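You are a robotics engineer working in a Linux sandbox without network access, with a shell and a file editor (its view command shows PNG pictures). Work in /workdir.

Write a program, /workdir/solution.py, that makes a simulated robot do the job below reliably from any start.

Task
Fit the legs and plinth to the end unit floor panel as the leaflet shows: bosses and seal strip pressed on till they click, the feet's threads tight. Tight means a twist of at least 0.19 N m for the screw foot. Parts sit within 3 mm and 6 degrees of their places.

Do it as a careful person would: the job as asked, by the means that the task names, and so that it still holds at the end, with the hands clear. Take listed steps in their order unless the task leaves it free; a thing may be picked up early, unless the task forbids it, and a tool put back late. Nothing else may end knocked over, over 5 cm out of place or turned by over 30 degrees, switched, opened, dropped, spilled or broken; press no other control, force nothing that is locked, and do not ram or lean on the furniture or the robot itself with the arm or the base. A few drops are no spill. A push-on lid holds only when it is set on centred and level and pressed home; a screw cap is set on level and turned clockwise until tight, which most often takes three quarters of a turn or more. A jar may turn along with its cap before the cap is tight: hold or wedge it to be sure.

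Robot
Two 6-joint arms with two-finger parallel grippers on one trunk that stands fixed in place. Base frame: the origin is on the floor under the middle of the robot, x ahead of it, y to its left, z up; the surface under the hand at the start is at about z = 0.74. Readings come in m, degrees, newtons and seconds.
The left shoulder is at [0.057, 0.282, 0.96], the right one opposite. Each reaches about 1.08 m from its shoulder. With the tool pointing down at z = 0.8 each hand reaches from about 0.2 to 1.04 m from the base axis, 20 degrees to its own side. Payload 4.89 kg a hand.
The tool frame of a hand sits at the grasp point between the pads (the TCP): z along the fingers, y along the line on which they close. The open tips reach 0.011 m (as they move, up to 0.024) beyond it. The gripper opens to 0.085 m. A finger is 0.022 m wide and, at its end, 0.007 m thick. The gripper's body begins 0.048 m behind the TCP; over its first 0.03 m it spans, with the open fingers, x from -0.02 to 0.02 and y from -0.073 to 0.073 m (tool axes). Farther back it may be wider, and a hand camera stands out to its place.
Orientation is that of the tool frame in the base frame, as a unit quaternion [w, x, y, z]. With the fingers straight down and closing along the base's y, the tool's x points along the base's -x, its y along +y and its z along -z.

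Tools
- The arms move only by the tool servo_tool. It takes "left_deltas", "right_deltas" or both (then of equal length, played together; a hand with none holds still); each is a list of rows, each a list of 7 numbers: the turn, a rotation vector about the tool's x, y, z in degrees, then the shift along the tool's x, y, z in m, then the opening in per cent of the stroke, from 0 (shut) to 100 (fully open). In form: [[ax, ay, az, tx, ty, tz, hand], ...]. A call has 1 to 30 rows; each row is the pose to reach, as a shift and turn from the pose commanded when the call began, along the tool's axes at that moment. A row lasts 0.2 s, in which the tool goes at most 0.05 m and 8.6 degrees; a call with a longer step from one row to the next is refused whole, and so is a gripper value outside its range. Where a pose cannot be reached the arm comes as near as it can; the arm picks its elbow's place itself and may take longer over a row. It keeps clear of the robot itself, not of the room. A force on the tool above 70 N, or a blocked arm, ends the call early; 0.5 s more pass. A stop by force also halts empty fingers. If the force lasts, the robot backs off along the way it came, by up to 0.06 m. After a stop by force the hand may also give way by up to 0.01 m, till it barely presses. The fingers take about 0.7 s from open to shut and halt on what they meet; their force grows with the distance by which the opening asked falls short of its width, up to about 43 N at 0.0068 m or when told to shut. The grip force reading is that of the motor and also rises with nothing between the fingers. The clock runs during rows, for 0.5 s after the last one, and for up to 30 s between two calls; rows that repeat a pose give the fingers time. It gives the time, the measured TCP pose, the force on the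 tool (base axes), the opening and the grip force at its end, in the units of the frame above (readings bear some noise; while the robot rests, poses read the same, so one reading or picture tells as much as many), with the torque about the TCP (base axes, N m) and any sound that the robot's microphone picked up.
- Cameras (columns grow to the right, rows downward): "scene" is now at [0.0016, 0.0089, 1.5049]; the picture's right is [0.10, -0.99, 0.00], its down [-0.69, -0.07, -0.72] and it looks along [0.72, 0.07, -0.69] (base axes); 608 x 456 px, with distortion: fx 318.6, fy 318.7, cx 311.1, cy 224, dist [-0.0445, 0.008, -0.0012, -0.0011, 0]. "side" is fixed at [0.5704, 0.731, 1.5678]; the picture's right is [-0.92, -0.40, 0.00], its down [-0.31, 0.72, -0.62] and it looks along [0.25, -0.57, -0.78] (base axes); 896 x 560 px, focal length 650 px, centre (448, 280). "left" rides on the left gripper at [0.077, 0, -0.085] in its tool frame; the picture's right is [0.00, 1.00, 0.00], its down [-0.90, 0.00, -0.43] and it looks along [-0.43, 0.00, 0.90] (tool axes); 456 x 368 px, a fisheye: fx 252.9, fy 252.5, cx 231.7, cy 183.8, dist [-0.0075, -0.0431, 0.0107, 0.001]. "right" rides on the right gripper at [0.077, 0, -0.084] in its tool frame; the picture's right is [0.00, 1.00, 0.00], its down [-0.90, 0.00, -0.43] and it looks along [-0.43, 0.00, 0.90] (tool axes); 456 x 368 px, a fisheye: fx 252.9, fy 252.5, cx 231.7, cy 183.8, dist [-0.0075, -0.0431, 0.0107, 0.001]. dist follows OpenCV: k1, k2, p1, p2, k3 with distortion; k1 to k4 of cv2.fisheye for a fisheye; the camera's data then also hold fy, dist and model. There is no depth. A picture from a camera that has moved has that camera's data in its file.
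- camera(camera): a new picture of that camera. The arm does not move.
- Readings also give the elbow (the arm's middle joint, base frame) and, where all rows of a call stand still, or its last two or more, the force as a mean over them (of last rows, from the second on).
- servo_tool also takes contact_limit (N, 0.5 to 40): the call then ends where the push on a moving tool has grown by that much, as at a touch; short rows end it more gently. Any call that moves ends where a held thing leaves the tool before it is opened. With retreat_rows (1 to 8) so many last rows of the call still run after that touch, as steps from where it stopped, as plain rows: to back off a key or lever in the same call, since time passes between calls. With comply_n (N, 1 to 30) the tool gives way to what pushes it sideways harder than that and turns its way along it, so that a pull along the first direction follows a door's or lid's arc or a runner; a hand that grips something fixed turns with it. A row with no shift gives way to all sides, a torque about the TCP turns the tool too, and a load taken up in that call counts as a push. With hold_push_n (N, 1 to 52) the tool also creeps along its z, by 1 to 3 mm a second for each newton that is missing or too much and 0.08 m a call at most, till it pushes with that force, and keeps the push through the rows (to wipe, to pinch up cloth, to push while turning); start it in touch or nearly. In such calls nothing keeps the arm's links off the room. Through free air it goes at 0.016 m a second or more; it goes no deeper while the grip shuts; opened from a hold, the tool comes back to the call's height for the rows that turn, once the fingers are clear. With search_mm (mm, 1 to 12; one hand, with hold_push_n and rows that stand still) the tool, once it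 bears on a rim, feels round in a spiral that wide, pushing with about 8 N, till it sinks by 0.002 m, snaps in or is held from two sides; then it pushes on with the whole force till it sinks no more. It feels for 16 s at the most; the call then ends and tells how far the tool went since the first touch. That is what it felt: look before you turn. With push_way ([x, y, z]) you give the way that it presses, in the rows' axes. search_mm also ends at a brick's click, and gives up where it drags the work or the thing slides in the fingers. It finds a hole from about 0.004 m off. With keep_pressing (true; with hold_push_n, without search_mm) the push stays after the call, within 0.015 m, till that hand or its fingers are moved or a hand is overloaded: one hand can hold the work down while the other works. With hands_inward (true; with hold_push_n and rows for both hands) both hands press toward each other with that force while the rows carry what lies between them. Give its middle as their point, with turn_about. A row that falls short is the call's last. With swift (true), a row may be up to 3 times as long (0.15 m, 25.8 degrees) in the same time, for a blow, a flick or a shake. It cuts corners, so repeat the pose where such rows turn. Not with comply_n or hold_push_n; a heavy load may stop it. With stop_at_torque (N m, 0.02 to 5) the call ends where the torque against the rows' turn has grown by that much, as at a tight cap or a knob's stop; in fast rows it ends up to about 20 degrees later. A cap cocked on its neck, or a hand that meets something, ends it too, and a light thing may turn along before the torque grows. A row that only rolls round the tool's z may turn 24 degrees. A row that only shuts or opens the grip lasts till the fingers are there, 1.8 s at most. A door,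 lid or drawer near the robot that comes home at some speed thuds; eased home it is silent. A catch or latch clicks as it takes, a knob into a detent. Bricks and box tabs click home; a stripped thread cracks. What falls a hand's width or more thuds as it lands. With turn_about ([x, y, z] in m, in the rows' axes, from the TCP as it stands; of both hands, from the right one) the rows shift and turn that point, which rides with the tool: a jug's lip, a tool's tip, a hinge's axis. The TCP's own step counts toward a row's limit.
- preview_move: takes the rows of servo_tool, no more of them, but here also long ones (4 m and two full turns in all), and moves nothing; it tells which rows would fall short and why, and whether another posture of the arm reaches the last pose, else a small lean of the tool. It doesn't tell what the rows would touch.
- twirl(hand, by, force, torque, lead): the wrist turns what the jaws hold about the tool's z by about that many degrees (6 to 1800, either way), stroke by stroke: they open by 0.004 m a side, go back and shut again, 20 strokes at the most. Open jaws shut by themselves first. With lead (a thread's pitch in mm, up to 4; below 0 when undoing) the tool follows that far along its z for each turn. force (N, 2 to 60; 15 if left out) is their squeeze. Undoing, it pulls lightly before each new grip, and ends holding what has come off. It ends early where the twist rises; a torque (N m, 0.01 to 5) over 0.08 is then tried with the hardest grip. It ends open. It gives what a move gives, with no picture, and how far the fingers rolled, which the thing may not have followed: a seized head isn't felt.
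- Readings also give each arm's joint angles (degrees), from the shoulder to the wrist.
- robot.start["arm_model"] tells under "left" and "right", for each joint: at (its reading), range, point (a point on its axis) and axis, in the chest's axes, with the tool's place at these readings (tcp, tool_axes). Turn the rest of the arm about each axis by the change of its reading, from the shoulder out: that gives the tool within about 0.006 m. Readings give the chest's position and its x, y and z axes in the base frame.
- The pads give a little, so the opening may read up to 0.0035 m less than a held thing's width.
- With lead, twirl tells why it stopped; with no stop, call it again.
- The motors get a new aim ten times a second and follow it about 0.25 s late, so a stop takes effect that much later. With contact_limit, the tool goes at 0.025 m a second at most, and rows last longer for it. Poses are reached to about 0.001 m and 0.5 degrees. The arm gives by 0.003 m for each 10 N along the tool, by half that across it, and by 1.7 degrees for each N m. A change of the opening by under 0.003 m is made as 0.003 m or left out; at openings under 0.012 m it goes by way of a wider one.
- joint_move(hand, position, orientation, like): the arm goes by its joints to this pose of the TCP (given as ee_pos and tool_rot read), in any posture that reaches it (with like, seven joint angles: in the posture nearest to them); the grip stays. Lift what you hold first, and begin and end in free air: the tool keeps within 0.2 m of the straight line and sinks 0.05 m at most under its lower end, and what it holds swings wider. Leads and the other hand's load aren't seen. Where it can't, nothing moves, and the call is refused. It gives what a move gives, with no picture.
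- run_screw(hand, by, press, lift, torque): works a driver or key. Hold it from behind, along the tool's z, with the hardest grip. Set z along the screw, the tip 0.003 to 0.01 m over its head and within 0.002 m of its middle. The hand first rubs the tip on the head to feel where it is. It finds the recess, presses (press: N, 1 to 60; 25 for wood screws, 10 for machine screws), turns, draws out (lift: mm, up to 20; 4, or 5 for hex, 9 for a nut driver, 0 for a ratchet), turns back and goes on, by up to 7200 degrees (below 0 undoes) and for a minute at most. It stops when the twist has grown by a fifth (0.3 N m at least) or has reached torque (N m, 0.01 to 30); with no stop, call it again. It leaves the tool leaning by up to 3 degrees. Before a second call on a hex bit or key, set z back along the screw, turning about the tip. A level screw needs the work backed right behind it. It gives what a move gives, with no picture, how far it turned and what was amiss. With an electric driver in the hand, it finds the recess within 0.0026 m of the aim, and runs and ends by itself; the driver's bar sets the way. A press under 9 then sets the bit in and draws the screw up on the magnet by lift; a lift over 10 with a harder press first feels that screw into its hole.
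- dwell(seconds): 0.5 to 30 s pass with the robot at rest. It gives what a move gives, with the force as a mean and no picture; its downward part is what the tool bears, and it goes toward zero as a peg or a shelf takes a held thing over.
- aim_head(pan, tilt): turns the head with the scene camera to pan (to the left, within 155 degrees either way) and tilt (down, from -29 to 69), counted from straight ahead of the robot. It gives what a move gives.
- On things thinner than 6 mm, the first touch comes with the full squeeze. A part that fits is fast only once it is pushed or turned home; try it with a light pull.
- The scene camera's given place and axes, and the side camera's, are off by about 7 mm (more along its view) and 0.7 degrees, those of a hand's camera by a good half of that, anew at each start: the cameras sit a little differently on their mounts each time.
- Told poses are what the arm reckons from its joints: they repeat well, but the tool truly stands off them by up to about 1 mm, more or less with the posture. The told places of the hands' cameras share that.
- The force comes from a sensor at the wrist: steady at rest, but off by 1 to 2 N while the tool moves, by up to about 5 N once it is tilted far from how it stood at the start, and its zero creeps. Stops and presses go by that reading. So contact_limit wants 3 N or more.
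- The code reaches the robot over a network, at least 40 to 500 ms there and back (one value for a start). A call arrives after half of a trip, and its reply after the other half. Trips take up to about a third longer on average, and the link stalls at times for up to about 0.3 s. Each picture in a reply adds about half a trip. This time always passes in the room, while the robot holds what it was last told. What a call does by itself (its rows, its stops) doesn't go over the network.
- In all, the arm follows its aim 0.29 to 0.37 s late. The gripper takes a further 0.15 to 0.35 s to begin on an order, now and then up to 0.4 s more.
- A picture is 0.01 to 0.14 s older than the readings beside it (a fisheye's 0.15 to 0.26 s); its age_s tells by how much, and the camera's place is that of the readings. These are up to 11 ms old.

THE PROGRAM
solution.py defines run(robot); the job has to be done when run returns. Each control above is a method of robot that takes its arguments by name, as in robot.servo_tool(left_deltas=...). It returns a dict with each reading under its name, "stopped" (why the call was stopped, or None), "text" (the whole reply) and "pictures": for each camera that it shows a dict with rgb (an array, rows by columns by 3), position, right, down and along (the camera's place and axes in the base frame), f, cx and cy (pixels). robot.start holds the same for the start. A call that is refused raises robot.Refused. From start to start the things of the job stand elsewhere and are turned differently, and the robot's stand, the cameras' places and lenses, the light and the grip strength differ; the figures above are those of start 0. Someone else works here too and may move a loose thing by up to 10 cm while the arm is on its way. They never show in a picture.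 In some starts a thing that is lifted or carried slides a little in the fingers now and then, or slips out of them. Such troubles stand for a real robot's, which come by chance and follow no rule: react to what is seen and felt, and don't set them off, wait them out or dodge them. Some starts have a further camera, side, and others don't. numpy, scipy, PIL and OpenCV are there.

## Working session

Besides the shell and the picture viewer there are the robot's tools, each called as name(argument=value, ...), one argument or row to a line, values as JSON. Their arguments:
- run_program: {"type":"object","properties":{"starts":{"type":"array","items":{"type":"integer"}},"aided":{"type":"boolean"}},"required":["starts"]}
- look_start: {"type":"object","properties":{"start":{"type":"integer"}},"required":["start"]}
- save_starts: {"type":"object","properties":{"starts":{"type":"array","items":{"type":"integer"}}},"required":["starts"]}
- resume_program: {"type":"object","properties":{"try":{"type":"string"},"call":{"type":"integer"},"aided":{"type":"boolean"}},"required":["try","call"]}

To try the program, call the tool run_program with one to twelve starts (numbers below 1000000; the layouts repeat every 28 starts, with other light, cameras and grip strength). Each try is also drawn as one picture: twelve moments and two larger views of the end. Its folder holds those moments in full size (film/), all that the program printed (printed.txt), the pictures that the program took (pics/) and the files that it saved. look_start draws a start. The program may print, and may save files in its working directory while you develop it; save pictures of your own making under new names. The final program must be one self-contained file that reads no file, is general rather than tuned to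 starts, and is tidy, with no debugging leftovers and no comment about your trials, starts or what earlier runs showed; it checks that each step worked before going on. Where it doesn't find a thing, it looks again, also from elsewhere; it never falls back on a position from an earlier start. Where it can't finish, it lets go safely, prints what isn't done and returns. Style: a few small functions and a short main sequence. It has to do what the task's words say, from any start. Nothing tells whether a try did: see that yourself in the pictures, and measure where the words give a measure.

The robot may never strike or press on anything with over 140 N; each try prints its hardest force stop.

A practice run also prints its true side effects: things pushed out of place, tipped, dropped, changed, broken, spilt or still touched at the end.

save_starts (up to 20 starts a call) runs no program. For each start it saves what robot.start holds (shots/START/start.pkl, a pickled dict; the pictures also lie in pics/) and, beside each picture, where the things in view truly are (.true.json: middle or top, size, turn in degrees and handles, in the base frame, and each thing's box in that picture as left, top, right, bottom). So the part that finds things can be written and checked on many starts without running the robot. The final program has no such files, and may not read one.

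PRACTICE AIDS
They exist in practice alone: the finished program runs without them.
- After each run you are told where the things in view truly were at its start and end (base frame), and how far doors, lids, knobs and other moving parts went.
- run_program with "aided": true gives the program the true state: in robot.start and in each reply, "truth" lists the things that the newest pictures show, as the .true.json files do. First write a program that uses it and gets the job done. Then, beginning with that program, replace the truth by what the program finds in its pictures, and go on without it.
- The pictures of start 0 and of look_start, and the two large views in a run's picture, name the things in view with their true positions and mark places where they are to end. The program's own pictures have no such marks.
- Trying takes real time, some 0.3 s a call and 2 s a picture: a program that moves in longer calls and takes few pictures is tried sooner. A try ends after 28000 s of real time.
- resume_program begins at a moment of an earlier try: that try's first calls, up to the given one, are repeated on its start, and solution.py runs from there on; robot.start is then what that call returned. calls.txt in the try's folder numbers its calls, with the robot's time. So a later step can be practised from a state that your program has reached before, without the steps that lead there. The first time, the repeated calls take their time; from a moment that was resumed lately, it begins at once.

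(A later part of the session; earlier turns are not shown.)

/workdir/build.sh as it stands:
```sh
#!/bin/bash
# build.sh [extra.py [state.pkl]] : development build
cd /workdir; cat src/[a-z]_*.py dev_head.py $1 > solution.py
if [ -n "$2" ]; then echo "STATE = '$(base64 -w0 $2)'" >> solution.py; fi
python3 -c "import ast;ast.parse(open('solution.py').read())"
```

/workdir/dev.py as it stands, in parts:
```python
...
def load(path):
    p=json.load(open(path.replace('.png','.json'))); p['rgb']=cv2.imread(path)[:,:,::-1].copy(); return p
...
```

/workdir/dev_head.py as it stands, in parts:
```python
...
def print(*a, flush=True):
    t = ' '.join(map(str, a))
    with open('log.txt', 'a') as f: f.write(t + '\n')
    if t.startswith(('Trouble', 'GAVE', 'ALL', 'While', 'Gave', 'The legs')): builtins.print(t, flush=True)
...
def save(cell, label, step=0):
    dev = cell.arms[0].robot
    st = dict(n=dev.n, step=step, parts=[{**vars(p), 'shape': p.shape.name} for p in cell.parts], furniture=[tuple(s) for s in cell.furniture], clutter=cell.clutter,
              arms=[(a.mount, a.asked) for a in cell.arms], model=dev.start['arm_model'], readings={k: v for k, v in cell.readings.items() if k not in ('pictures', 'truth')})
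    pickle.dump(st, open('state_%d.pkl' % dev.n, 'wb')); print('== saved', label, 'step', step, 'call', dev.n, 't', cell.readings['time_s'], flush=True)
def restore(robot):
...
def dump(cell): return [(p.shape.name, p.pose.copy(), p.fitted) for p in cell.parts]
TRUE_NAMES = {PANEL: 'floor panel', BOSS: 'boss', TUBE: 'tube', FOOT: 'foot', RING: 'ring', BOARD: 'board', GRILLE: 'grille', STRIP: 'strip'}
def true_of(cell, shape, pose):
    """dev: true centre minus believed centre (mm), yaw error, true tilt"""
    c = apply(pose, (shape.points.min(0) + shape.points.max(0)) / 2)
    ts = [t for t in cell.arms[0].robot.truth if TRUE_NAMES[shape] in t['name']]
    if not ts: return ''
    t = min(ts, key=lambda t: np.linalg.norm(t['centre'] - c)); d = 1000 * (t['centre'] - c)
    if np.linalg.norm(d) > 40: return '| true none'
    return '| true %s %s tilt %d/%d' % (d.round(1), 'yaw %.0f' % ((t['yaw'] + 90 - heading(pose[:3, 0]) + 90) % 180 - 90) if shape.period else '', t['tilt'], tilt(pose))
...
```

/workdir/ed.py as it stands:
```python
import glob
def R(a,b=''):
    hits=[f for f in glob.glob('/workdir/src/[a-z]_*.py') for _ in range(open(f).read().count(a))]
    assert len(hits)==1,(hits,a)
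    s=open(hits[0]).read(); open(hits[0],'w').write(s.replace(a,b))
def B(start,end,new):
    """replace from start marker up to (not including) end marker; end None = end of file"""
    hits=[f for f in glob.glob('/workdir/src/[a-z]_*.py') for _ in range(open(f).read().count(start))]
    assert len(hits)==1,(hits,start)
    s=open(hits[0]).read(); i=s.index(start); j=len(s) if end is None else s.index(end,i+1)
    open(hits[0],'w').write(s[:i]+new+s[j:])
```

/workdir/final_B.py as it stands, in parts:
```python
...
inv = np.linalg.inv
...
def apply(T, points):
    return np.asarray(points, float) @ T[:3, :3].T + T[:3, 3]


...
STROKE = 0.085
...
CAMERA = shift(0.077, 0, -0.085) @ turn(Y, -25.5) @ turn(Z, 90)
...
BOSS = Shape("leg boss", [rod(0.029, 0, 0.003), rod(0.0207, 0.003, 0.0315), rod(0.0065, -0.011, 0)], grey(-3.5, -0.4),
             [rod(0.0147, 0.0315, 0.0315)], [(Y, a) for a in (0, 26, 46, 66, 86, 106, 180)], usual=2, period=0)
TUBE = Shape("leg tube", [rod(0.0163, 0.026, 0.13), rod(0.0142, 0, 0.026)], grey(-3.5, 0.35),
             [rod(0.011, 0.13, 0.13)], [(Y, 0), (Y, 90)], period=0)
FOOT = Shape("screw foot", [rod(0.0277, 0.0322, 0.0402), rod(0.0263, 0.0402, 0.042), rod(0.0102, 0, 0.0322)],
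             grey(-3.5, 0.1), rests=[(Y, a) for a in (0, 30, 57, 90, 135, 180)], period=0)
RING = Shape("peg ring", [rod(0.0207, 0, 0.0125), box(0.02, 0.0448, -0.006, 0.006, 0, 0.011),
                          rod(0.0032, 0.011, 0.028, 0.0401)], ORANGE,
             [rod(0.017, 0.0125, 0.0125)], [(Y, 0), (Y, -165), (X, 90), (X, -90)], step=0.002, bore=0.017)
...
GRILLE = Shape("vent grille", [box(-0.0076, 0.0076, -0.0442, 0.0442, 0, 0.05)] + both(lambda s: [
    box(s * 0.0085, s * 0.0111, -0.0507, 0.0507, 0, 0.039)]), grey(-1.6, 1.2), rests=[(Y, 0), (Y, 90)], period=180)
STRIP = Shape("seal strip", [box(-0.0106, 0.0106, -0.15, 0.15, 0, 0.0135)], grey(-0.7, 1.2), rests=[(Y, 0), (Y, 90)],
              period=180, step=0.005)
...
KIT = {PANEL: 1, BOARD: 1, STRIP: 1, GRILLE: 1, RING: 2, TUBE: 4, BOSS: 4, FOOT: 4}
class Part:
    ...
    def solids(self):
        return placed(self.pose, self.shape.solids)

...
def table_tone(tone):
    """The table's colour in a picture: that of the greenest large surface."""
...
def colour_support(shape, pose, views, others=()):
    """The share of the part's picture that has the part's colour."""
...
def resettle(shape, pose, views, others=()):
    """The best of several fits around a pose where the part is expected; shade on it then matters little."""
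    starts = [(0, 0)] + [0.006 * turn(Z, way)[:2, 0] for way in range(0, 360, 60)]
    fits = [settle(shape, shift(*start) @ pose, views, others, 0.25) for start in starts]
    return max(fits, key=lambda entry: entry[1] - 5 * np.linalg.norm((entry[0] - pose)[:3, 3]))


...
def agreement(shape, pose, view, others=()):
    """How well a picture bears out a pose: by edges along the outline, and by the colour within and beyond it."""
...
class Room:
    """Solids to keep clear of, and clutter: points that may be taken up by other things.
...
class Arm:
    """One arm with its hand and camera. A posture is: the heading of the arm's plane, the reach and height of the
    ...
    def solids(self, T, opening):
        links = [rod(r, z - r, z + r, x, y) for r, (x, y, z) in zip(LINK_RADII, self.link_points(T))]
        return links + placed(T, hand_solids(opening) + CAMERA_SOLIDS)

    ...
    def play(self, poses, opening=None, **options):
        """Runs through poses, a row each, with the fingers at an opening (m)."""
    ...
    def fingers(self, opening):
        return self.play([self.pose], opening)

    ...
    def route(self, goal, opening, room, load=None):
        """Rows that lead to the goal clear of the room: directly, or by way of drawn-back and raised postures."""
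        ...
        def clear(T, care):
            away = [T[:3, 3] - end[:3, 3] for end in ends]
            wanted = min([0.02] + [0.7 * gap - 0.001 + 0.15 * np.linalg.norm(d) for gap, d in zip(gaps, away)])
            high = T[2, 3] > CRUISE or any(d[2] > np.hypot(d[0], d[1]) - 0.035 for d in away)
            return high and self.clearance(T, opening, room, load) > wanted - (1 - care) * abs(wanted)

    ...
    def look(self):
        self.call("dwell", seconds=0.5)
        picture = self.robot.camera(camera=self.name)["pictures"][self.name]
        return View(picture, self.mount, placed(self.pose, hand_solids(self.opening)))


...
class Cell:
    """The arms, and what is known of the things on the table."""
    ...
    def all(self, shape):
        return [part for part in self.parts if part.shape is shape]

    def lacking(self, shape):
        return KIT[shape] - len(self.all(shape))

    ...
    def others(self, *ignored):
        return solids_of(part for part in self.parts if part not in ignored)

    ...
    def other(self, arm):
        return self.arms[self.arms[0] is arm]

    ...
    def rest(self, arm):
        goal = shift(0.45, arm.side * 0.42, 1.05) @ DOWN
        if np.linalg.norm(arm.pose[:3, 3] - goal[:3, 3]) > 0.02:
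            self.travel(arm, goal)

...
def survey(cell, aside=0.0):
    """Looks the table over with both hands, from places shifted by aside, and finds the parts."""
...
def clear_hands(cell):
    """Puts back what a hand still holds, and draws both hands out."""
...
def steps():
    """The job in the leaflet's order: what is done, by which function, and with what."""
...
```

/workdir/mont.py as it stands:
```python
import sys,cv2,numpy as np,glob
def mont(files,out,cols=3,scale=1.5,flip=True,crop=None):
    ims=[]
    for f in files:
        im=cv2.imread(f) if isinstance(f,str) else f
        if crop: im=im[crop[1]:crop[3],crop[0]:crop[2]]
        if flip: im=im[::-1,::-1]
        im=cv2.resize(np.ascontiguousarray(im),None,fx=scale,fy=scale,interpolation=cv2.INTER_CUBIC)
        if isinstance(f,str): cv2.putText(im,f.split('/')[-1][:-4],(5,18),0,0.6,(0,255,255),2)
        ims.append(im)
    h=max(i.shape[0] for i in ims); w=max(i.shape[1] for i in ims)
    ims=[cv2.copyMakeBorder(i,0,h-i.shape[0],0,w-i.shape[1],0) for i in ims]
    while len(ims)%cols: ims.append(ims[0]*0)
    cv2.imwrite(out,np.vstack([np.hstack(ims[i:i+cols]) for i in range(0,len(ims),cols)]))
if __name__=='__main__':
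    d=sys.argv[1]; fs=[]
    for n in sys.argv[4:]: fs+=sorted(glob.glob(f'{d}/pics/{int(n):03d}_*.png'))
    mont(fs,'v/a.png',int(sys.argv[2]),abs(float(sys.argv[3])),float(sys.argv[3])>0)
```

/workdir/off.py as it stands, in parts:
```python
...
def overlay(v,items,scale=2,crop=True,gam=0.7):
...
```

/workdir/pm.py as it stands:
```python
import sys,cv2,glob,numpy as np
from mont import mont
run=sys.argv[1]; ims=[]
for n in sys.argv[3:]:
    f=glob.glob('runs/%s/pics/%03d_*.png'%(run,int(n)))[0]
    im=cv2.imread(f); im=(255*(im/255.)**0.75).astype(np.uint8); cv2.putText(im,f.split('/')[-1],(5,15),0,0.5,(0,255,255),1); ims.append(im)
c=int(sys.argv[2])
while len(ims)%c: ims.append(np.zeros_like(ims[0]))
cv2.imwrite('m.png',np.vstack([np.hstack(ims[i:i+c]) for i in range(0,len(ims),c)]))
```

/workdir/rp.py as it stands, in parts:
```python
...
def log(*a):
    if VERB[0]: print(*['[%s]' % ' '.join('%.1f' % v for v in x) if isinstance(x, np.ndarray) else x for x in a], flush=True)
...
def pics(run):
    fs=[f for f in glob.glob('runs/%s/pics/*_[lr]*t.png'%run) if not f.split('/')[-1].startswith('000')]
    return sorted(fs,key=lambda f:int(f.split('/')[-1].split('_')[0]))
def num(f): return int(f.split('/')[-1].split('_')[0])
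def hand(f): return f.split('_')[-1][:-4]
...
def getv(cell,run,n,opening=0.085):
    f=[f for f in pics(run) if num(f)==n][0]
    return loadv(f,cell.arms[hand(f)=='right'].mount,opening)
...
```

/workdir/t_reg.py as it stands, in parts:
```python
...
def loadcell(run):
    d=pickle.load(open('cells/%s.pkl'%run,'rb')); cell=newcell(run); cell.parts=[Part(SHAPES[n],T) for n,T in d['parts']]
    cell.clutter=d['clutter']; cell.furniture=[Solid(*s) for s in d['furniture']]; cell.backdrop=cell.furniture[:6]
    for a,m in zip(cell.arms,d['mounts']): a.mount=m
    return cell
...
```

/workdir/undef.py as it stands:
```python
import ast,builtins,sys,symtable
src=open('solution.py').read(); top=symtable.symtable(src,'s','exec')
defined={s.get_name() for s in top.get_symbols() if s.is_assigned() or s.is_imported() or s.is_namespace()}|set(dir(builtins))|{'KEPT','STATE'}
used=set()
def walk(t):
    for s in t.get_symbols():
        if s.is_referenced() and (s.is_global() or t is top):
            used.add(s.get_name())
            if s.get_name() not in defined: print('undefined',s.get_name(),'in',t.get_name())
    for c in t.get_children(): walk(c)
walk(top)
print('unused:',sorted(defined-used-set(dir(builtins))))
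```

View /workdir/m.png

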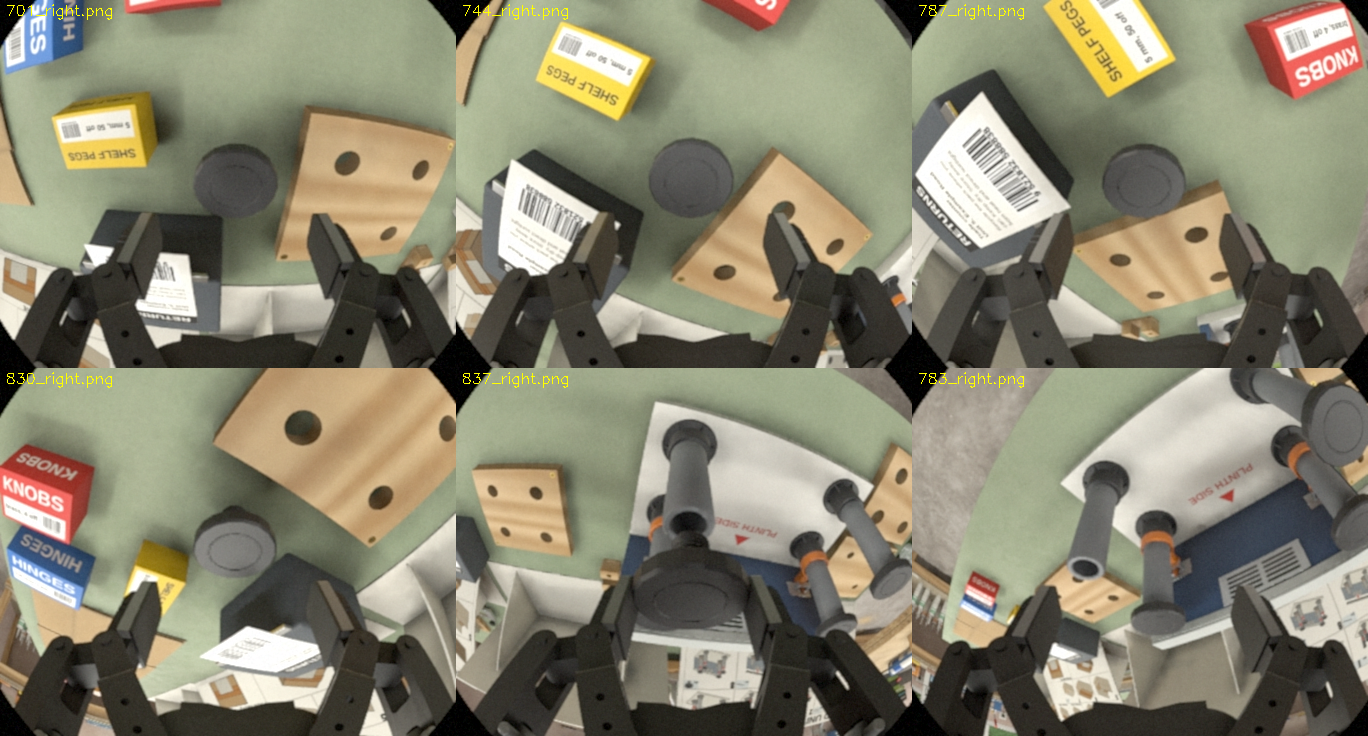

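```bash
cd /workdir && export OMP_NUM_THREADS=1 && cat off.py && (for r in 037_start295 037_start281 037_start304; do python3 t_reg.py $r > reg_$r.txt 2>&1 & done; wait); cat reg_037*.txt; for r in 037_start281 037_start304; do ls runs/$r/pics | grep png | tr '\n' ' ' | sed 's/.png//g; s/_left/l/g; s/_right/r/g'; echo; done
```

```text
import json,glob,sys
for f in sorted(glob.glob('/workdir/src/[a-z]_*.py')): exec(compile(open(f).read(),f,'exec'))
def loadp(path):
    p=json.load(open(path.replace('.png','.json'))); p['rgb']=cv2.imread(path)[:,:,::-1].copy(); return p
def loadv(path,mount,opening=0.085):
    p=loadp(path); v=View(p,mount); v.name=path
    if p.get('model')=='fisheye': v.blockers=placed(v.told@inv(CAMERA),hand_solids(opening))
    return v
def overlay(v,items,scale=2,crop=True,gam=0.7):
    im=(255*(np.asarray(v.lens['rgb'])[:,:,::-1]/255.)**gam).astype(np.uint8)
    im=cv2.resize(im,None,fx=scale,fy=scale,interpolation=cv2.INTER_CUBIC); al=[]
    for sh,T in items:
        _,uv,_=v.contour(sh,T); al.append(uv)
        for u in (uv+0.5)*scale-0.5: cv2.circle(im,(int(round(u[0])),int(round(u[1]))),1,(0,0,255),-1)
    al=np.vstack(al)
    if crop and len(al):
        lo=np.maximum((al.min(0)-12)*scale,0).astype(int); hi=((al.max(0)+12)*scale).astype(int); im=im[lo[1]:hi[1],lo[0]:hi[0]]
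    return im
from mont import mont
def shapefit(fn,par,poses,views,pspread,mounts=None,reaches=(6,4,3,2,2,2),step=0.002,fixed=(),mspread=(0.004,)*3+(0.5,)*3):
    """offline: fit shape parameters, several poses and (optionally) camera mounts"""
    names=[k for k in par if k not in fixed]; hs=list(mounts or [])
    sp=np.r_[[0.003]*len(names),np.tile(pspread,len(poses)),np.tile(mspread,len(hs))]; x=np.zeros(len(sp))
    def unpack(x):
        p=dict(par); p.update({k:par[k]+x[i] for i,k in enumerate(names)}); o=len(names)
        Ts=[shift(*T[:3,3])@nudge(x[o+6*i:o+6*i+6])@shift(*-T[:3,3])@T for i,T in enumerate(poses)]; o+=6*len(poses)
        return p,Ts,{h:mounts[h]@nudge(x[o+6*i:o+6*i+6]) for i,h in enumerate(hs)}
    for reach in reaches:
        p,Ts,Ms=unpack(x); sh=Shape(*fn(p),step=step); R=[];E=[];W=[]
        alt=[unpack(x+d) for d in np.diag(sp*1e-3)]; ash=[Shape(*fn(a[0])) for a in alt]
        for v in views:
            h=v.name.split('_')[-1][:-4]
            if h in Ms: v.mount=Ms[h]
            for j,T in enumerate(Ts):
              for k,s in enumerate(sh.drawn):
                one=Shape(sh.solids,step=step); one.drawn=[s]
                pts,uv,n=v.contour(one,T)
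                if len(pts)<2: continue
                e,c=v.edges(uv,n,reach); loc=apply(inv(s.pose),pts)/(s.half+1e-12); cols=[]
                for a,b in zip(alt,ash):
                    q=apply(a[1][j]@b.drawn[k].pose,loc*(b.drawn[k].half+1e-12))
                    cols.append(((v.pixels(apply(inv(v.told@a[2].get(h,v.mount)),q))-uv)*n).sum(1)*1e3)
                R.append(np.column_stack(cols));E.append(e);W.append(c)
        J,e,c=np.vstack(R),np.concatenate(E),np.concatenate(W); st=np.zeros(len(x))
        for width in (reach,0.5*reach,0.3*reach,0.3*reach):
            w=c**2/(1+((e-J@st)/width)**2)**2
            st=np.linalg.solve(J.T@(w[:,None]*J)+np.eye(len(x)),J.T@(w*e)-x/sp)
        x=x+st*sp
    p,Ts,Ms=unpack(x); print('med|e|',np.median(np.abs(e-J@st)).round(2),len(e),{k:round(float(v)*1000,1) for k,v in p.items()})
    for T in Ts: print('   ',np.round(T[:3,3],4),np.round(as_vector(T)[3:],2))
    for h in Ms:
        print('   mount',h,np.round(as_vector(Ms[h])*[1e3,1e3,1e3,1,1,1],2))
    for v in views:
        h=v.name.split('_')[-1][:-4]
        if h in Ms: v.mount=Ms[h]
    return Shape(*fn(p)),Ts,Ms
def multifit(mk,par,items,reaches=(5,4,3,2,2,2),fixed=()):
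    """items: (view, pose, spread(6, in pose's own frame)); shared shape parameters"""
    names=[k for k in par if k not in fixed]; n=len(names); sp=np.r_[[.002]*n,np.concatenate([i[2] for i in items])]; x=np.zeros(len(sp))
    def P(x): return {**par,**{k:par[k]+x[i] for i,k in enumerate(names)}}
    for reach in reaches:
        sh=mk(P(x)); ash=[mk(P(x+d)) for d in np.diag(sp*1e-3)[:n]]; R=[];E=[];W=[]
        for j,(vw,T0,_) in enumerate(items):
            o=n+6*j; T=T0@nudge(x[o:o+6])
            for k,s in enumerate(sh.drawn):
                keep=sh.drawn; sh.drawn=[s]; pts,uv,nr=vw.contour(sh,T); sh.drawn=keep
                if len(pts)<2: continue
                e,c=vw.edges(uv,nr,reach); loc=apply(inv(s.pose),pts)/(s.half+1e-12); J=np.zeros((len(pts),len(x)))
                for i,b in enumerate(ash): J[:,i]=((vw.project(apply(T@b.drawn[k].pose,loc*(b.drawn[k].half+1e-12)))-uv)*nr).sum(1)*1e3
                for i in range(6): J[:,o+i]=((vw.project(apply(T0@nudge(x[o:o+6]+np.eye(6)[i]*sp[o+i]*1e-3),pts))-uv)*nr).sum(1)*1e3
                R.append(J);E.append(e);W.append(c)
        J,e,c=np.vstack(R),np.concatenate(E),np.concatenate(W); st=np.zeros(len(x))
        for width in (reach,.5*reach,.3*reach,.3*reach):
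            w=c**2/(1+((e-J@st)/width)**2)**2; st=np.linalg.solve(J.T@(w[:,None]*J)+np.eye(len(x)),J.T@(w*e)-x/sp)
        x=x+st*sp
    print('med',np.median(np.abs(e-J@st)).round(2),{k:round(float(a)*1000,2) for k,a in P(x).items()})
    print((x[n:].reshape(-1,6)*[1e3,1e3,1e3,1,1,1]).round(2))
    return mk(P(x)),[it[1]@nudge(x[n+6*j:n+6*j+6]) for j,it in enumerate(items)]
import pickle
SHAPES={s.name:s for s in KIT}
def loadk(path):
    d=pickle.load(open(path,'rb')); lens=dict(d['lens'],rgb=cv2.imdecode(np.frombuffer(d['png'],np.uint8),1)[:,:,::-1].copy())
    d['view']=View(lens,d['mount'],[Solid(*b) for b in d['blockers']]); d['view'].name=path; ps=[]
    for n,T,f in d.get('parts',()): p=Part(SHAPES[n],T); p.fitted=f; ps.append(p)
    d['parts']=ps; d['part']=ps[d['index']] if 'index' in d else None
    return d
def mm(T): return (as_vector(T)*[1e3,1e3,1e3,1,1,1]).round(2)
np.set_printoptions(suppress=True, precision=4, linewidth=200)
def statecell(path,n=0):
    from mock import Mock
    st=pickle.load(open(path,'rb')); r=Mock(n); r.start={**r.start,**st['readings'],'arm_model':st['model']}; r.d=dict(r.start)
    cell=Cell(r); cell.furniture=[Solid(*s) for s in st['furniture']]; cell.backdrop=cell.furniture[:6]; cell.clutter=st['clutter']
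    for d in st['parts']:
        p=Part(SHAPES[d['shape']],d['pose']); vars(p).update({k:v for k,v in d.items() if k!='shape'}); cell.parts.append(p)
    for a,(m,asked) in zip(cell.arms,st['arms']): a.mount,a.asked=m,asked
    return cell
def log(*a): pass
037_start281 94 racks 3    panel 0.00 e0 y-0 ;   board 0.00 e0 y0 ;   strip 0.00 (0.631,-0.013) ;   grille 0.00 e1 y0 ;   ring 0.00 e1 y-0 | 0.00 e1 y1 ;   tube 0.00 e1 | 0.00 e1 | 0.00 e1 | 0.00 e1 ;   boss 0.00 e1 | 0.00 e1 | 0.00 e1 | 0.00 e1 t26/26 ;   foot 0.00 e1 | 0.00 e1 | 0.00 e1 | 0.00 (0.906,-0.347) ;
     boss l0:0.2 l-10:0.3 l0:0.2 l-40:2.3
037_start295 112 racks 3    panel 0.00 e1 y0 ;   board 0.00 e2 y-0 ;   strip 0.00 (0.656,-0.013) ;   grille 0.00 e1 y-0 ;   ring 0.00 e1 y-0 | 0.00 e1 y1 ;   tube 0.00 e1 | 0.00 e1 | 0.00 e1 | 0.00 e1 ;   boss 0.00 e1 | 0.00 e1 | 0.00 e1 t26/27 | 0.00 e0 t26/27 ;   foot 0.00 e2 | 0.00 e1 | 0.00 e1 | 0.00 (0.915,-0.246) ;
     boss l0:0.3 l-10:0.6 l-50:5.1 l-40:6.1
037_start304 108 racks 3    panel 0.00 e1 y0 ;   board 0.00 e0 y0 ;   strip 0.00 (0.672,0.005) ;   grille 0.00 e0 y0 ;   ring 0.00 e1 y0 | 0.00 e2 y1 ;   tube 0.00 e1 | 0.00 e1 | 0.00 e1 | 0.00 e1 ;   boss 0.00 e1 | 0.00 e1 t26/26 | 0.00 e0 | 0.00 e1 ;   foot 0.00 e1 | 0.00 e1 | 0.00 e0 | 0.00 (0.958,-0.359) ;
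     boss l0:0.2 l-10:0.4 l-10:0.7 l30:4.6
000l 000r 000_scene 000_side 005r 010l 014l 017l 021l 025l 029l 034r 038r 042r 046r 050r 057l 065l 078l 086l 098l 106l 118l 126l 141l 149l 152l 162l 168r 175r 185r 190l 197l 207l 210l 218l 228l 233r 240r 248r 253r 260r 269r 278r 285r 290r 297r 304r 310l 317l 339l 343l 350l 353l 364l 372r 376l 379l 382l 386l 389l 392l 396r 399r 402r 405r 409r 415l 422l 425l 434l 439l 479r 485l 508r 515r 524r 528r 567r 573l 603r 610r 619r 624l 662l 669r 693r 696r 700l 703l 706l 709l 712l 715l 719r 722r 725r 729r 732r 736r 743r 752r 757l 797r 803l 826l 829l 833l 843l 846l 
000l 000r 000_scene 000_side 005r 010l 014l 018l 022l 026l 030l 035r 039r 043r 047r 051r 058l 066l 079l 087l 100l 108l 119l 128l 141l 149l 158l 165l 175l 181r 189r 198r 203l 210l 214l 223l 227l 234l 237l 247l 251r 259r 283r 287r 294r 302r 306r 313r 321r 326l 334l 349l 352l 360l 372r 379r 388r 393l 433r 439l 467r 474r 484r 488r 527r 533l 556r 559r 563l 566l 569l 572l 575l 578l 582r 585r 589r 592r 595r 599r 606r 615r 621l 659l 666r 691r 698r 707r 711l 751r 757l 780l 783l 
```

```bash
cd /workdir && export OMP_NUM_THREADS=1 && cat > r8.py <<'E'
from t_reg import *
ims=[]
for run,ns in (('037_start295',(701,744,787,830)),('037_start281',(693,736)),('037_start304',(556,599))):
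    cell=loadcell(run)
    for n in ns:
        v=getv(cell,run,n,0.0734)
        tool=v.told@inv(CAMERA); aim=apply(tool,[0,0,0.055])
        p=min(cell.all(FOOT),key=lambda p:np.linalg.norm(p.middle-aim))
        pose,score=resettle(FOOT,p.pose,[v],cell.others(p))
        print(run,n,(1000*p.middle).round(),'score %.2f'%score,'colour %.2f'%colour_support(FOOT,pose,[v],cell.others(p)),'agree %.2f'%agreement(FOOT,pose,v,cell.others(p)),mm(inv(p.pose)@pose))
        ims.append(overlay(v,[(FOOT,pose)],3))
mont(ims,4,'m.png') if 0 else None
h=max(i.shape[0] for i in ims); w=max(i.shape[1] for i in ims)
ims=[np.pad(i,((0,h-i.shape[0]),(0,w-i.shape[1]),(0,0))) for i in ims]
cv2.imwrite('m.png',np.vstack([np.hstack(ims[i:i+4]) for i in (0,4)]))
E
python3 r8.py
```

```text
037_start295 701 [ 833. -482.  773.] score 0.00 colour 0.00 agree 0.63 [ 1.06  0.88  0.07 -0.   -0.   -0.  ]
037_start295 744 [ 833. -482.  773.] score 0.00 colour 0.00 agree 0.64 [ 0.31  0.82 -0.01 -0.    0.    0.  ]
037_start295 787 [ 833. -482.  773.] score 0.00 colour 0.00 agree 0.65 [ 0.21  1.05  0.05  0.   -0.   -0.  ]
037_start295 830 [ 833. -482.  773.] score 0.70 colour 0.96 agree 0.84 [ 1.22 -0.22 -0.04  0.   -0.    0.  ]
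037_start281 693 [ 799. -430.  773.] score 0.00 colour 0.00 agree 0.67 [-0.28  0.92 -0.01 -0.    0.    0.  ]
037_start281 736 [ 799. -430.  773.] score 0.79 colour 1.00 agree 0.94 [-0.21 -0.31  0.09 -0.   -0.   -0.01]
037_start304 556 [ 796. -405.  773.] score 0.00 colour 0.00 agree 0.70 [-0.87  0.15 -0.03 -0.    0.    0.  ]
037_start304 599 [ 796. -405.  773.] score 0.77 colour 1.00 agree 0.94 [-0.9   0.48  0.01 -0.    0.   -0.  ]
```

View /workdir/m.png

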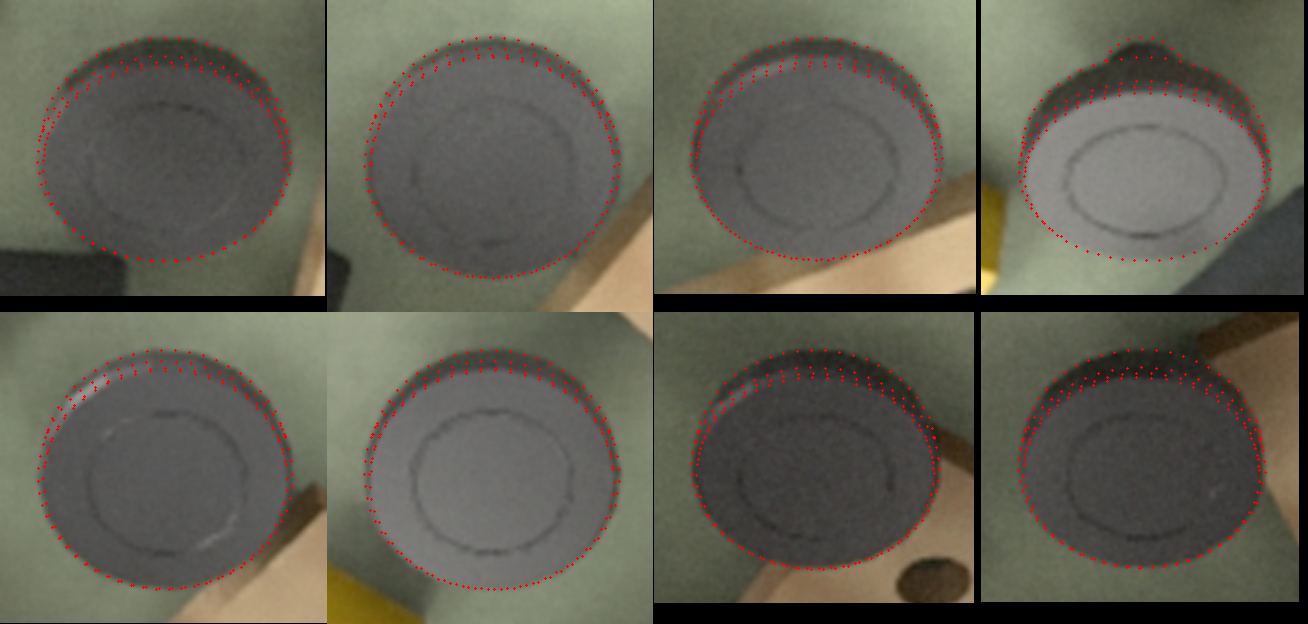

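```bash
cd /workdir && export OMP_NUM_THREADS=1 && cat > r9.py <<'E'
from rp import *
def tone_of(f):
    rgb=cv2.GaussianBlur(cv2.imread(f)[:,:,::-1].astype(np.float32),(0,0),0.7); log=np.log(rgb+4)
    return np.dstack([log[..., 0] - log[..., 1], log[..., 2] - log[..., 1], log[..., 1]])[::2,::2]
def new_tone(tone):
    lit = tone[(tone[..., 2] > 3.8) & (np.abs(tone[..., :2]).max(2) < 0.55)]
    greenness = 1.5 * lit[:, 0] + lit[:, 1]
    green = np.median(lit[greenness <= np.percentile(greenness, 6)], axis=0)
    for width in (0.09, 0.06, 0.04):
        off = np.hypot(lit[:, 0] - green[0], (lit[:, 1] - green[1]) / 1.5)
        green = np.median(lit[off <= max(width, off.min())], axis=0)
    return green
for run in sorted(d.split('/')[-1] for d in glob.glob('runs/03[67]_*')):
  for h in ('left','right'):
    fs=[f for f in pics(run) if hand(f)==h]; ts=[tone_of(f) for f in fs]
    a=np.array([table_tone(t) for t in ts]); b=np.array([new_tone(t) for t in ts]); m=np.median(b,0)
    bad=lambda a:[(num(f),(x-m).round(2).tolist()) for f,x in zip(fs,a) if np.hypot(*(x-m)[:2])>0.05]
    print(run[-3:],h[0],m.round(2),'L',(b[:,2]-m[2]).min().round(2),(b[:,2]-m[2]).max().round(2),'old',[n for n,_ in bad(a)],'new',bad(b))
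E
python3 r9.py
```

```text
205 l [-0.06 -0.29  4.9 ] L -0.47 0.25 old [] new []
205 r [-0.05 -0.29  4.92] L -0.31 0.17 old [296] new [(296, [0.10999999940395355, 0.17000000178813934, 0.14000000059604645])]
206 l [-0.03 -0.28  4.86] L -0.36 0.22 old [] new []
206 r [-0.05 -0.28  4.98] L -0.13 0.17 old [] new []
207 l [-0.08 -0.19  4.98] L -0.39 0.21 old [] new []
207 r [-0.07 -0.21  4.91] L -0.18 0.16 old [644] new []
208 l [-0.06 -0.28  5.03] L -0.53 0.28 old [331] new [(331, [0.09000000357627869, 0.17000000178813934, 0.2800000011920929])]
208 r [-0.06 -0.29  5.01] L -0.22 0.2 old [] new []
209 l [-0.1  -0.17  5.07] L -0.41 0.23 old [335] new [(335, [0.09000000357627869, 0.15000000596046448, 0.05999999865889549])]
209 r [-0.09 -0.19  5.07] L -0.15 0.16 old [] new []
210 l [-0.06 -0.23  4.77] L -0.31 0.2 old [] new []
210 r [-0.03 -0.25  4.72] L -0.18 0.23 old [] new []
211 l [-0.06 -0.23  4.79] L -0.36 0.3 old [] new []
211 r [-0.06 -0.24  5.15] L -0.29 0.16 old [] new []
212 l [-0.1  -0.23  4.96] L -0.69 0.19 old [] new []
212 r [-0.05 -0.28  4.95] L -0.31 0.19 old [408] new [(408, [0.10000000149011612, 0.17000000178813934, 0.1599999964237213])]
213 l [-0.09 -0.21  4.92] L -0.54 0.18 old [] new []
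213 r [-0.08 -0.22  5.03] L -0.32 0.19 old [] new []
214 l [-0.07 -0.21  4.75] L -0.52 0.28 old [] new []
214 r [-0.06 -0.22  5.02] L -0.36 0.14 old [333] new [(333, [0.03999999910593033, 0.07999999821186066, -0.33000001311302185])]
215 l [-0.07 -0.24  4.92] L -0.27 0.24 old [] new []
215 r [-0.14 -0.21  4.95] L -0.26 0.12 old [] new []
216 l [-0.04 -0.27  4.8 ] L -0.45 0.14 old [] new []
216 r [-0.03 -0.28  4.91] L -0.26 0.15 old [] new []
280 l [-0.   -0.34  4.95] L -0.36 0.17 old [] new []
280 r [-0.04 -0.33  4.96] L -0.13 0.13 old [] new []
281 l [-0.05 -0.26  4.77] L -0.41 0.16 old [] new []
281 r [-0.08 -0.24  4.8 ] L -0.16 0.21 old [693] new []
283 l [-0.02 -0.31  4.91] L -0.26 0.24 old [292] new [(292, [0.10000000149011612, 0.18000000715255737, 0.23999999463558197])]
283 r [-0.03 -0.3   4.85] L -0.17 0.16 old [] new []
287 l [-0.06 -0.28  5.11] L -0.37 0.15 old [] new []
287 r [-0.08 -0.26  4.86] L -0.16 0.19 old [] new []
295 l [-0.05 -0.26  4.74] L -0.5 0.16 old [] new []
295 r [-0.07 -0.26  4.95] L -0.36 0.16 old [701, 744, 787] new []
296 l [-0.02 -0.27  4.81] L -0.46 0.14 old [] new []
296 r [-0.06 -0.26  4.92] L -0.29 0.17 old [] new []
300 l [-0.05 -0.21  5.1 ] L -0.54 0.27 old [] new []
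300 r [-0.05 -0.22  4.99] L -0.3 0.23 old [] new []
301 l [-0.13 -0.21  4.85] L -0.37 0.26 old [] new []
301 r [-0.09 -0.22  4.87] L -0.36 0.16 old [] new []
302 l [-0.04 -0.26  4.91] L -0.52 0.14 old [] new []
302 r [-0.04 -0.27  4.8 ] L -0.25 0.27 old [] new []
304 l [-0.04 -0.26  4.75] L -0.35 0.22 old [] new []
304 r [-0.06 -0.27  4.4 ] L -0.26 0.18 old [556] new []
305 l [-0.14 -0.18  4.83] L -0.33 0.2 old [] new []
305 r [-0.05 -0.25  4.96] L -0.17 0.13 old [] new []
306 l [-0.04 -0.2   4.92] L -0.37 0.25 old [] new []
306 r [-0.08 -0.16  5.11] L -0.36 0.21 old [] new []
```

```bash
cd /workdir && python3 - <<'E'
from ed import *
R('''    """The table's colour in a picture: that of the greenest large surface."""
    lit = tone[tone[..., 2] > 3.8]
''','''    """The table's colour in a picture: that of the greenest large surface that is not gaudy."""
    lit = tone[(tone[..., 2] > 3.8) & (np.abs(tone[..., :2]).max(2) < 0.55)]
''')
E
python3 pm.py 037_start281 3 339 343 350 353 364 415; grep -n "" runs/037_start281/calls.txt | sed -n 305,345p | cut -d: -f2- | tr '\n' ';'
```

```text
305 634.7 s servo_tool;306 635.8 s dwell;307 635.9 s camera;308 638.1 s servo_tool;309 639.2 s dwell;310 639.3 s camera;311 643.4 s servo_tool;312 644.3 s servo_tool;313 645.9 s servo_tool;314 648.2 s servo_tool;315 649.8 s servo_tool;316 651.1 s servo_tool;317 652.8 s servo_tool;318 658.9 s servo_tool;319 660.0 s dwell;320 660.1 s camera;321 661.4 s servo_tool;322 664.2 s servo_tool;323 665.1 s servo_tool;324 666.7 s servo_tool;325 672.9 s servo_tool;326 676.0 s servo_tool;327 677.1 s dwell;328 677.3 s camera;329 680.4 s servo_tool;330 683.4 s servo_tool;331 684.5 s dwell;332 684.6 s camera;333 686.8 s servo_tool;334 687.9 s dwell;335 688.0 s camera;336 690.1 s servo_tool;337 691.2 s dwell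;338 691.3 s camera;339 695.4 s servo_tool;340 696.5 s dwell;341 696.6 s camera;342 699.5 s servo_tool;343 700.6 s dwell;344 700.7 s camera;345 705.6 s servo_tool;
```

View /workdir/m.png

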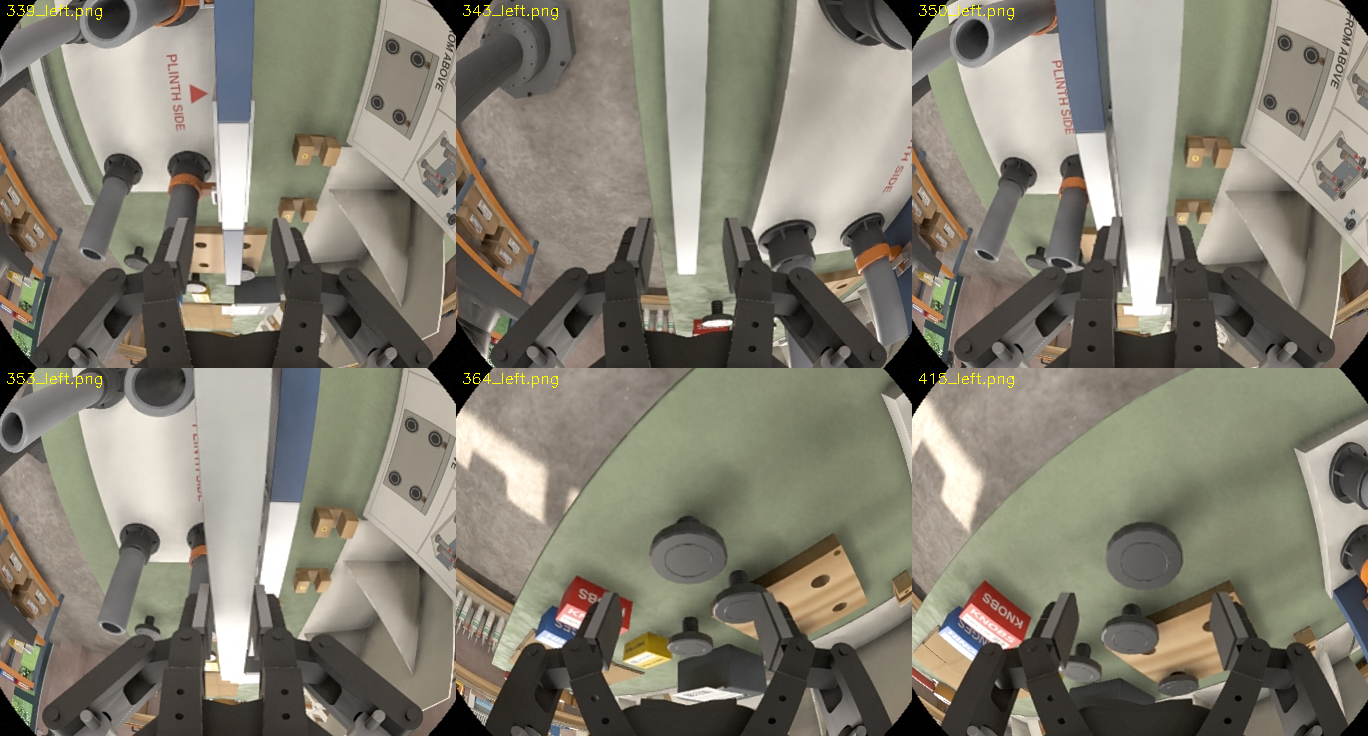

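```bash
cd /workdir && cat > main5.py <<'E'
def run(robot):
    cell, first = restore(robot); todo = list(steps())
    rng = np.random.default_rng(int(1e5 * abs(robot.start['left_ee_pos'][0])) + int(1e5 * abs(robot.start['pictures']['scene']['position'][1])) + first)
    plan = {FOOT: 16, RING: 11 + int(rng.integers(2))}
    extras = [(BOSS, 4), (TUBE, 10), (STRIP, 15), (GRILLE, 14)]
    for i in rng.permutation(4)[:2]: plan[extras[i][0]] = extras[i][1]
    plan = {k: v for k, v in plan.items() if v >= first and k.name not in globals().get('NODROP', '')}
    old = Cell.travel; now = [0]
    def travel(self, arm, goal, opening=None):
        hold = self.hold
        if hold and hold.arm is arm and plan.get(hold.part.shape, 99) <= now[0]:
            del plan[hold.part.shape]; other = self.other(arm); shape = hold.part.shape
            rows = arm.route(goal, arm.opening, Room(self.furniture + self.others(hold.part) + other.solids(other.pose, other.opening), self.clutter), apply(hold.offset, shape.points))
            k = int(rng.integers(1, min(8, max(2, len(rows) - 2))))
            arm.play(rows[:k]); log('DROP', shape.name, 'from', 1000 * hold.pose[:3, 3], 'row', k, len(rows))
            arm.play(rows[k:k + 5] or rows[-1:], STROKE if shape is FOOT else min(STROKE, arm.opening + 0.02)); arm.play(rows[k + 4:] or rows[-1:]); arm.fingers(0)
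            return
        old(self, arm, goal, opening)
    Cell.travel = travel
    oldsurvey = globals()['find_parts']
    def spy(cell, views):
        if cell.complete:
            pickle.dump(dict(parts=dump(cell), furniture=[tuple(s) for s in cell.furniture], views=[(dict(v.lens), v.mount, [tuple(b) for b in v.blockers]) for v in views], truth=dict(TR)), open('survey_%d.pkl' % cell.arms[0].robot.n, 'wb'))
        t0 = time.process_time(); doubtful = oldsurvey(cell, views)
        log('   searched %d views in %.0f s; call %d; doubtful %d; lacking' % (len(views), time.process_time() - t0, cell.arms[0].robot.n, len(doubtful)), [s.name for s in KIT if cell.lacking(s)])
        cell.arms[0].robot.truth = list(TR.values())
        for p in cell.parts:
            if p.astray and not p.fitted: log('   check', p.shape.name, true_of(cell, p.shape, p.pose))
        for s in KIT:
            if cell.lacking(s): log('   truth', s.name, [(np.round(t['centre'], 3).tolist(), t['tilt']) for t in TR.values() if TRUE_NAMES[s] in t['name']])
        return doubtful
    globals()['find_parts'] = spy
    TR = {}; look = Arm.look; oldsv = globals()['survey']
    def look2(self):
        v = look(self)
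        for t in self.robot.truth: TR[(t['name'], tuple(np.round(t['centre'], 2)))] = t
        return v
    def sv(cell, aside=0.0):
        TR.clear(); oldsv(cell, aside)
    Arm.look = look2; globals()['survey'] = sv
    def attempt(cell, step, *arguments):
        nothing = 0
        for aside in (None, 0.02, -0.02, 0):
            try:
                if aside is not None:
                    clear_hands(cell); survey(cell, aside); save(cell, 'surveyed', now[0])
                return step(cell, *arguments)
            except Trouble as trouble:
                print("Trouble:", trouble); last = trouble
                nothing += 'was found that' in str(trouble)
                if nothing == 2: break
        raise last
    skip = set()
    for i in range(first, globals().get('LAST', 17)):
        if i in skip: continue
        now[0] = i
        try:
            attempt(cell, *todo[i][1:]); save(cell, todo[i][0], i + 1)
        except Trouble as trouble:
            print("GAVE UP", todo[i][0], trouble)
            skip |= {4: {10}, 11: {13, 14, 15}, 12: {13, 14, 15}, 13: {14, 15}}.get(i, set())
            try: clear_hands(cell)
            except Trouble as trouble: print("While", trouble); break
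    print("ALL DONE")
    clear_hands(cell)
    for arm in cell.arms: cell.rest(arm)
E
./build.sh main5.py && python3 - <<'E'
import pickle,glob
for n in (0,1,2):
    s=pickle.load(open('shots/%d/start.pkl'%n,'rb')); print(s['pictures'].keys(), s['left_ee_pos'], s['pictures']['scene']['position'])
E
python3 undef.py; cat show.sh
```

```text
dict_keys(['scene', 'right', 'left', 'side']) [0.5537, 0.2754, 1.0555] [0.0016 0.0089 1.5049]
dict_keys(['scene', 'right', 'left', 'side']) [0.4081, 0.5959, 1.0003] [0.0067 0.0138 1.5167]
dict_keys(['scene', 'right', 'left', 'side']) [0.4186, 0.5701, 1.1186] [ 0.0091 -0.0018  1.52  ]
undefined CELL in inspect
undefined CELL in restore
unused: ['os', 'run', 'truth']
#!/bin/bash
grep -v "still there\|found True \[\]\|found False \[\]\|^  File\|^    [a-z_.]*(\|^    [a-z]* = \|^    ~\|^  width\|^   aim \[-\?0.0 -\?0.0" $(ls runs/$1/log.txt runs/$1/printed.txt 2>/dev/null | head -1) | sed 's/  */ /g; s/np.float64//g; s/-0\.0\([] ]\)/0\1/g; s/\([[ ]\)0\.0\([] ]\)/\10\2/g; s/\([[ ]\)0\.0\([] ]\)/\10\2/g' | cut -c1-${2:-170}
```

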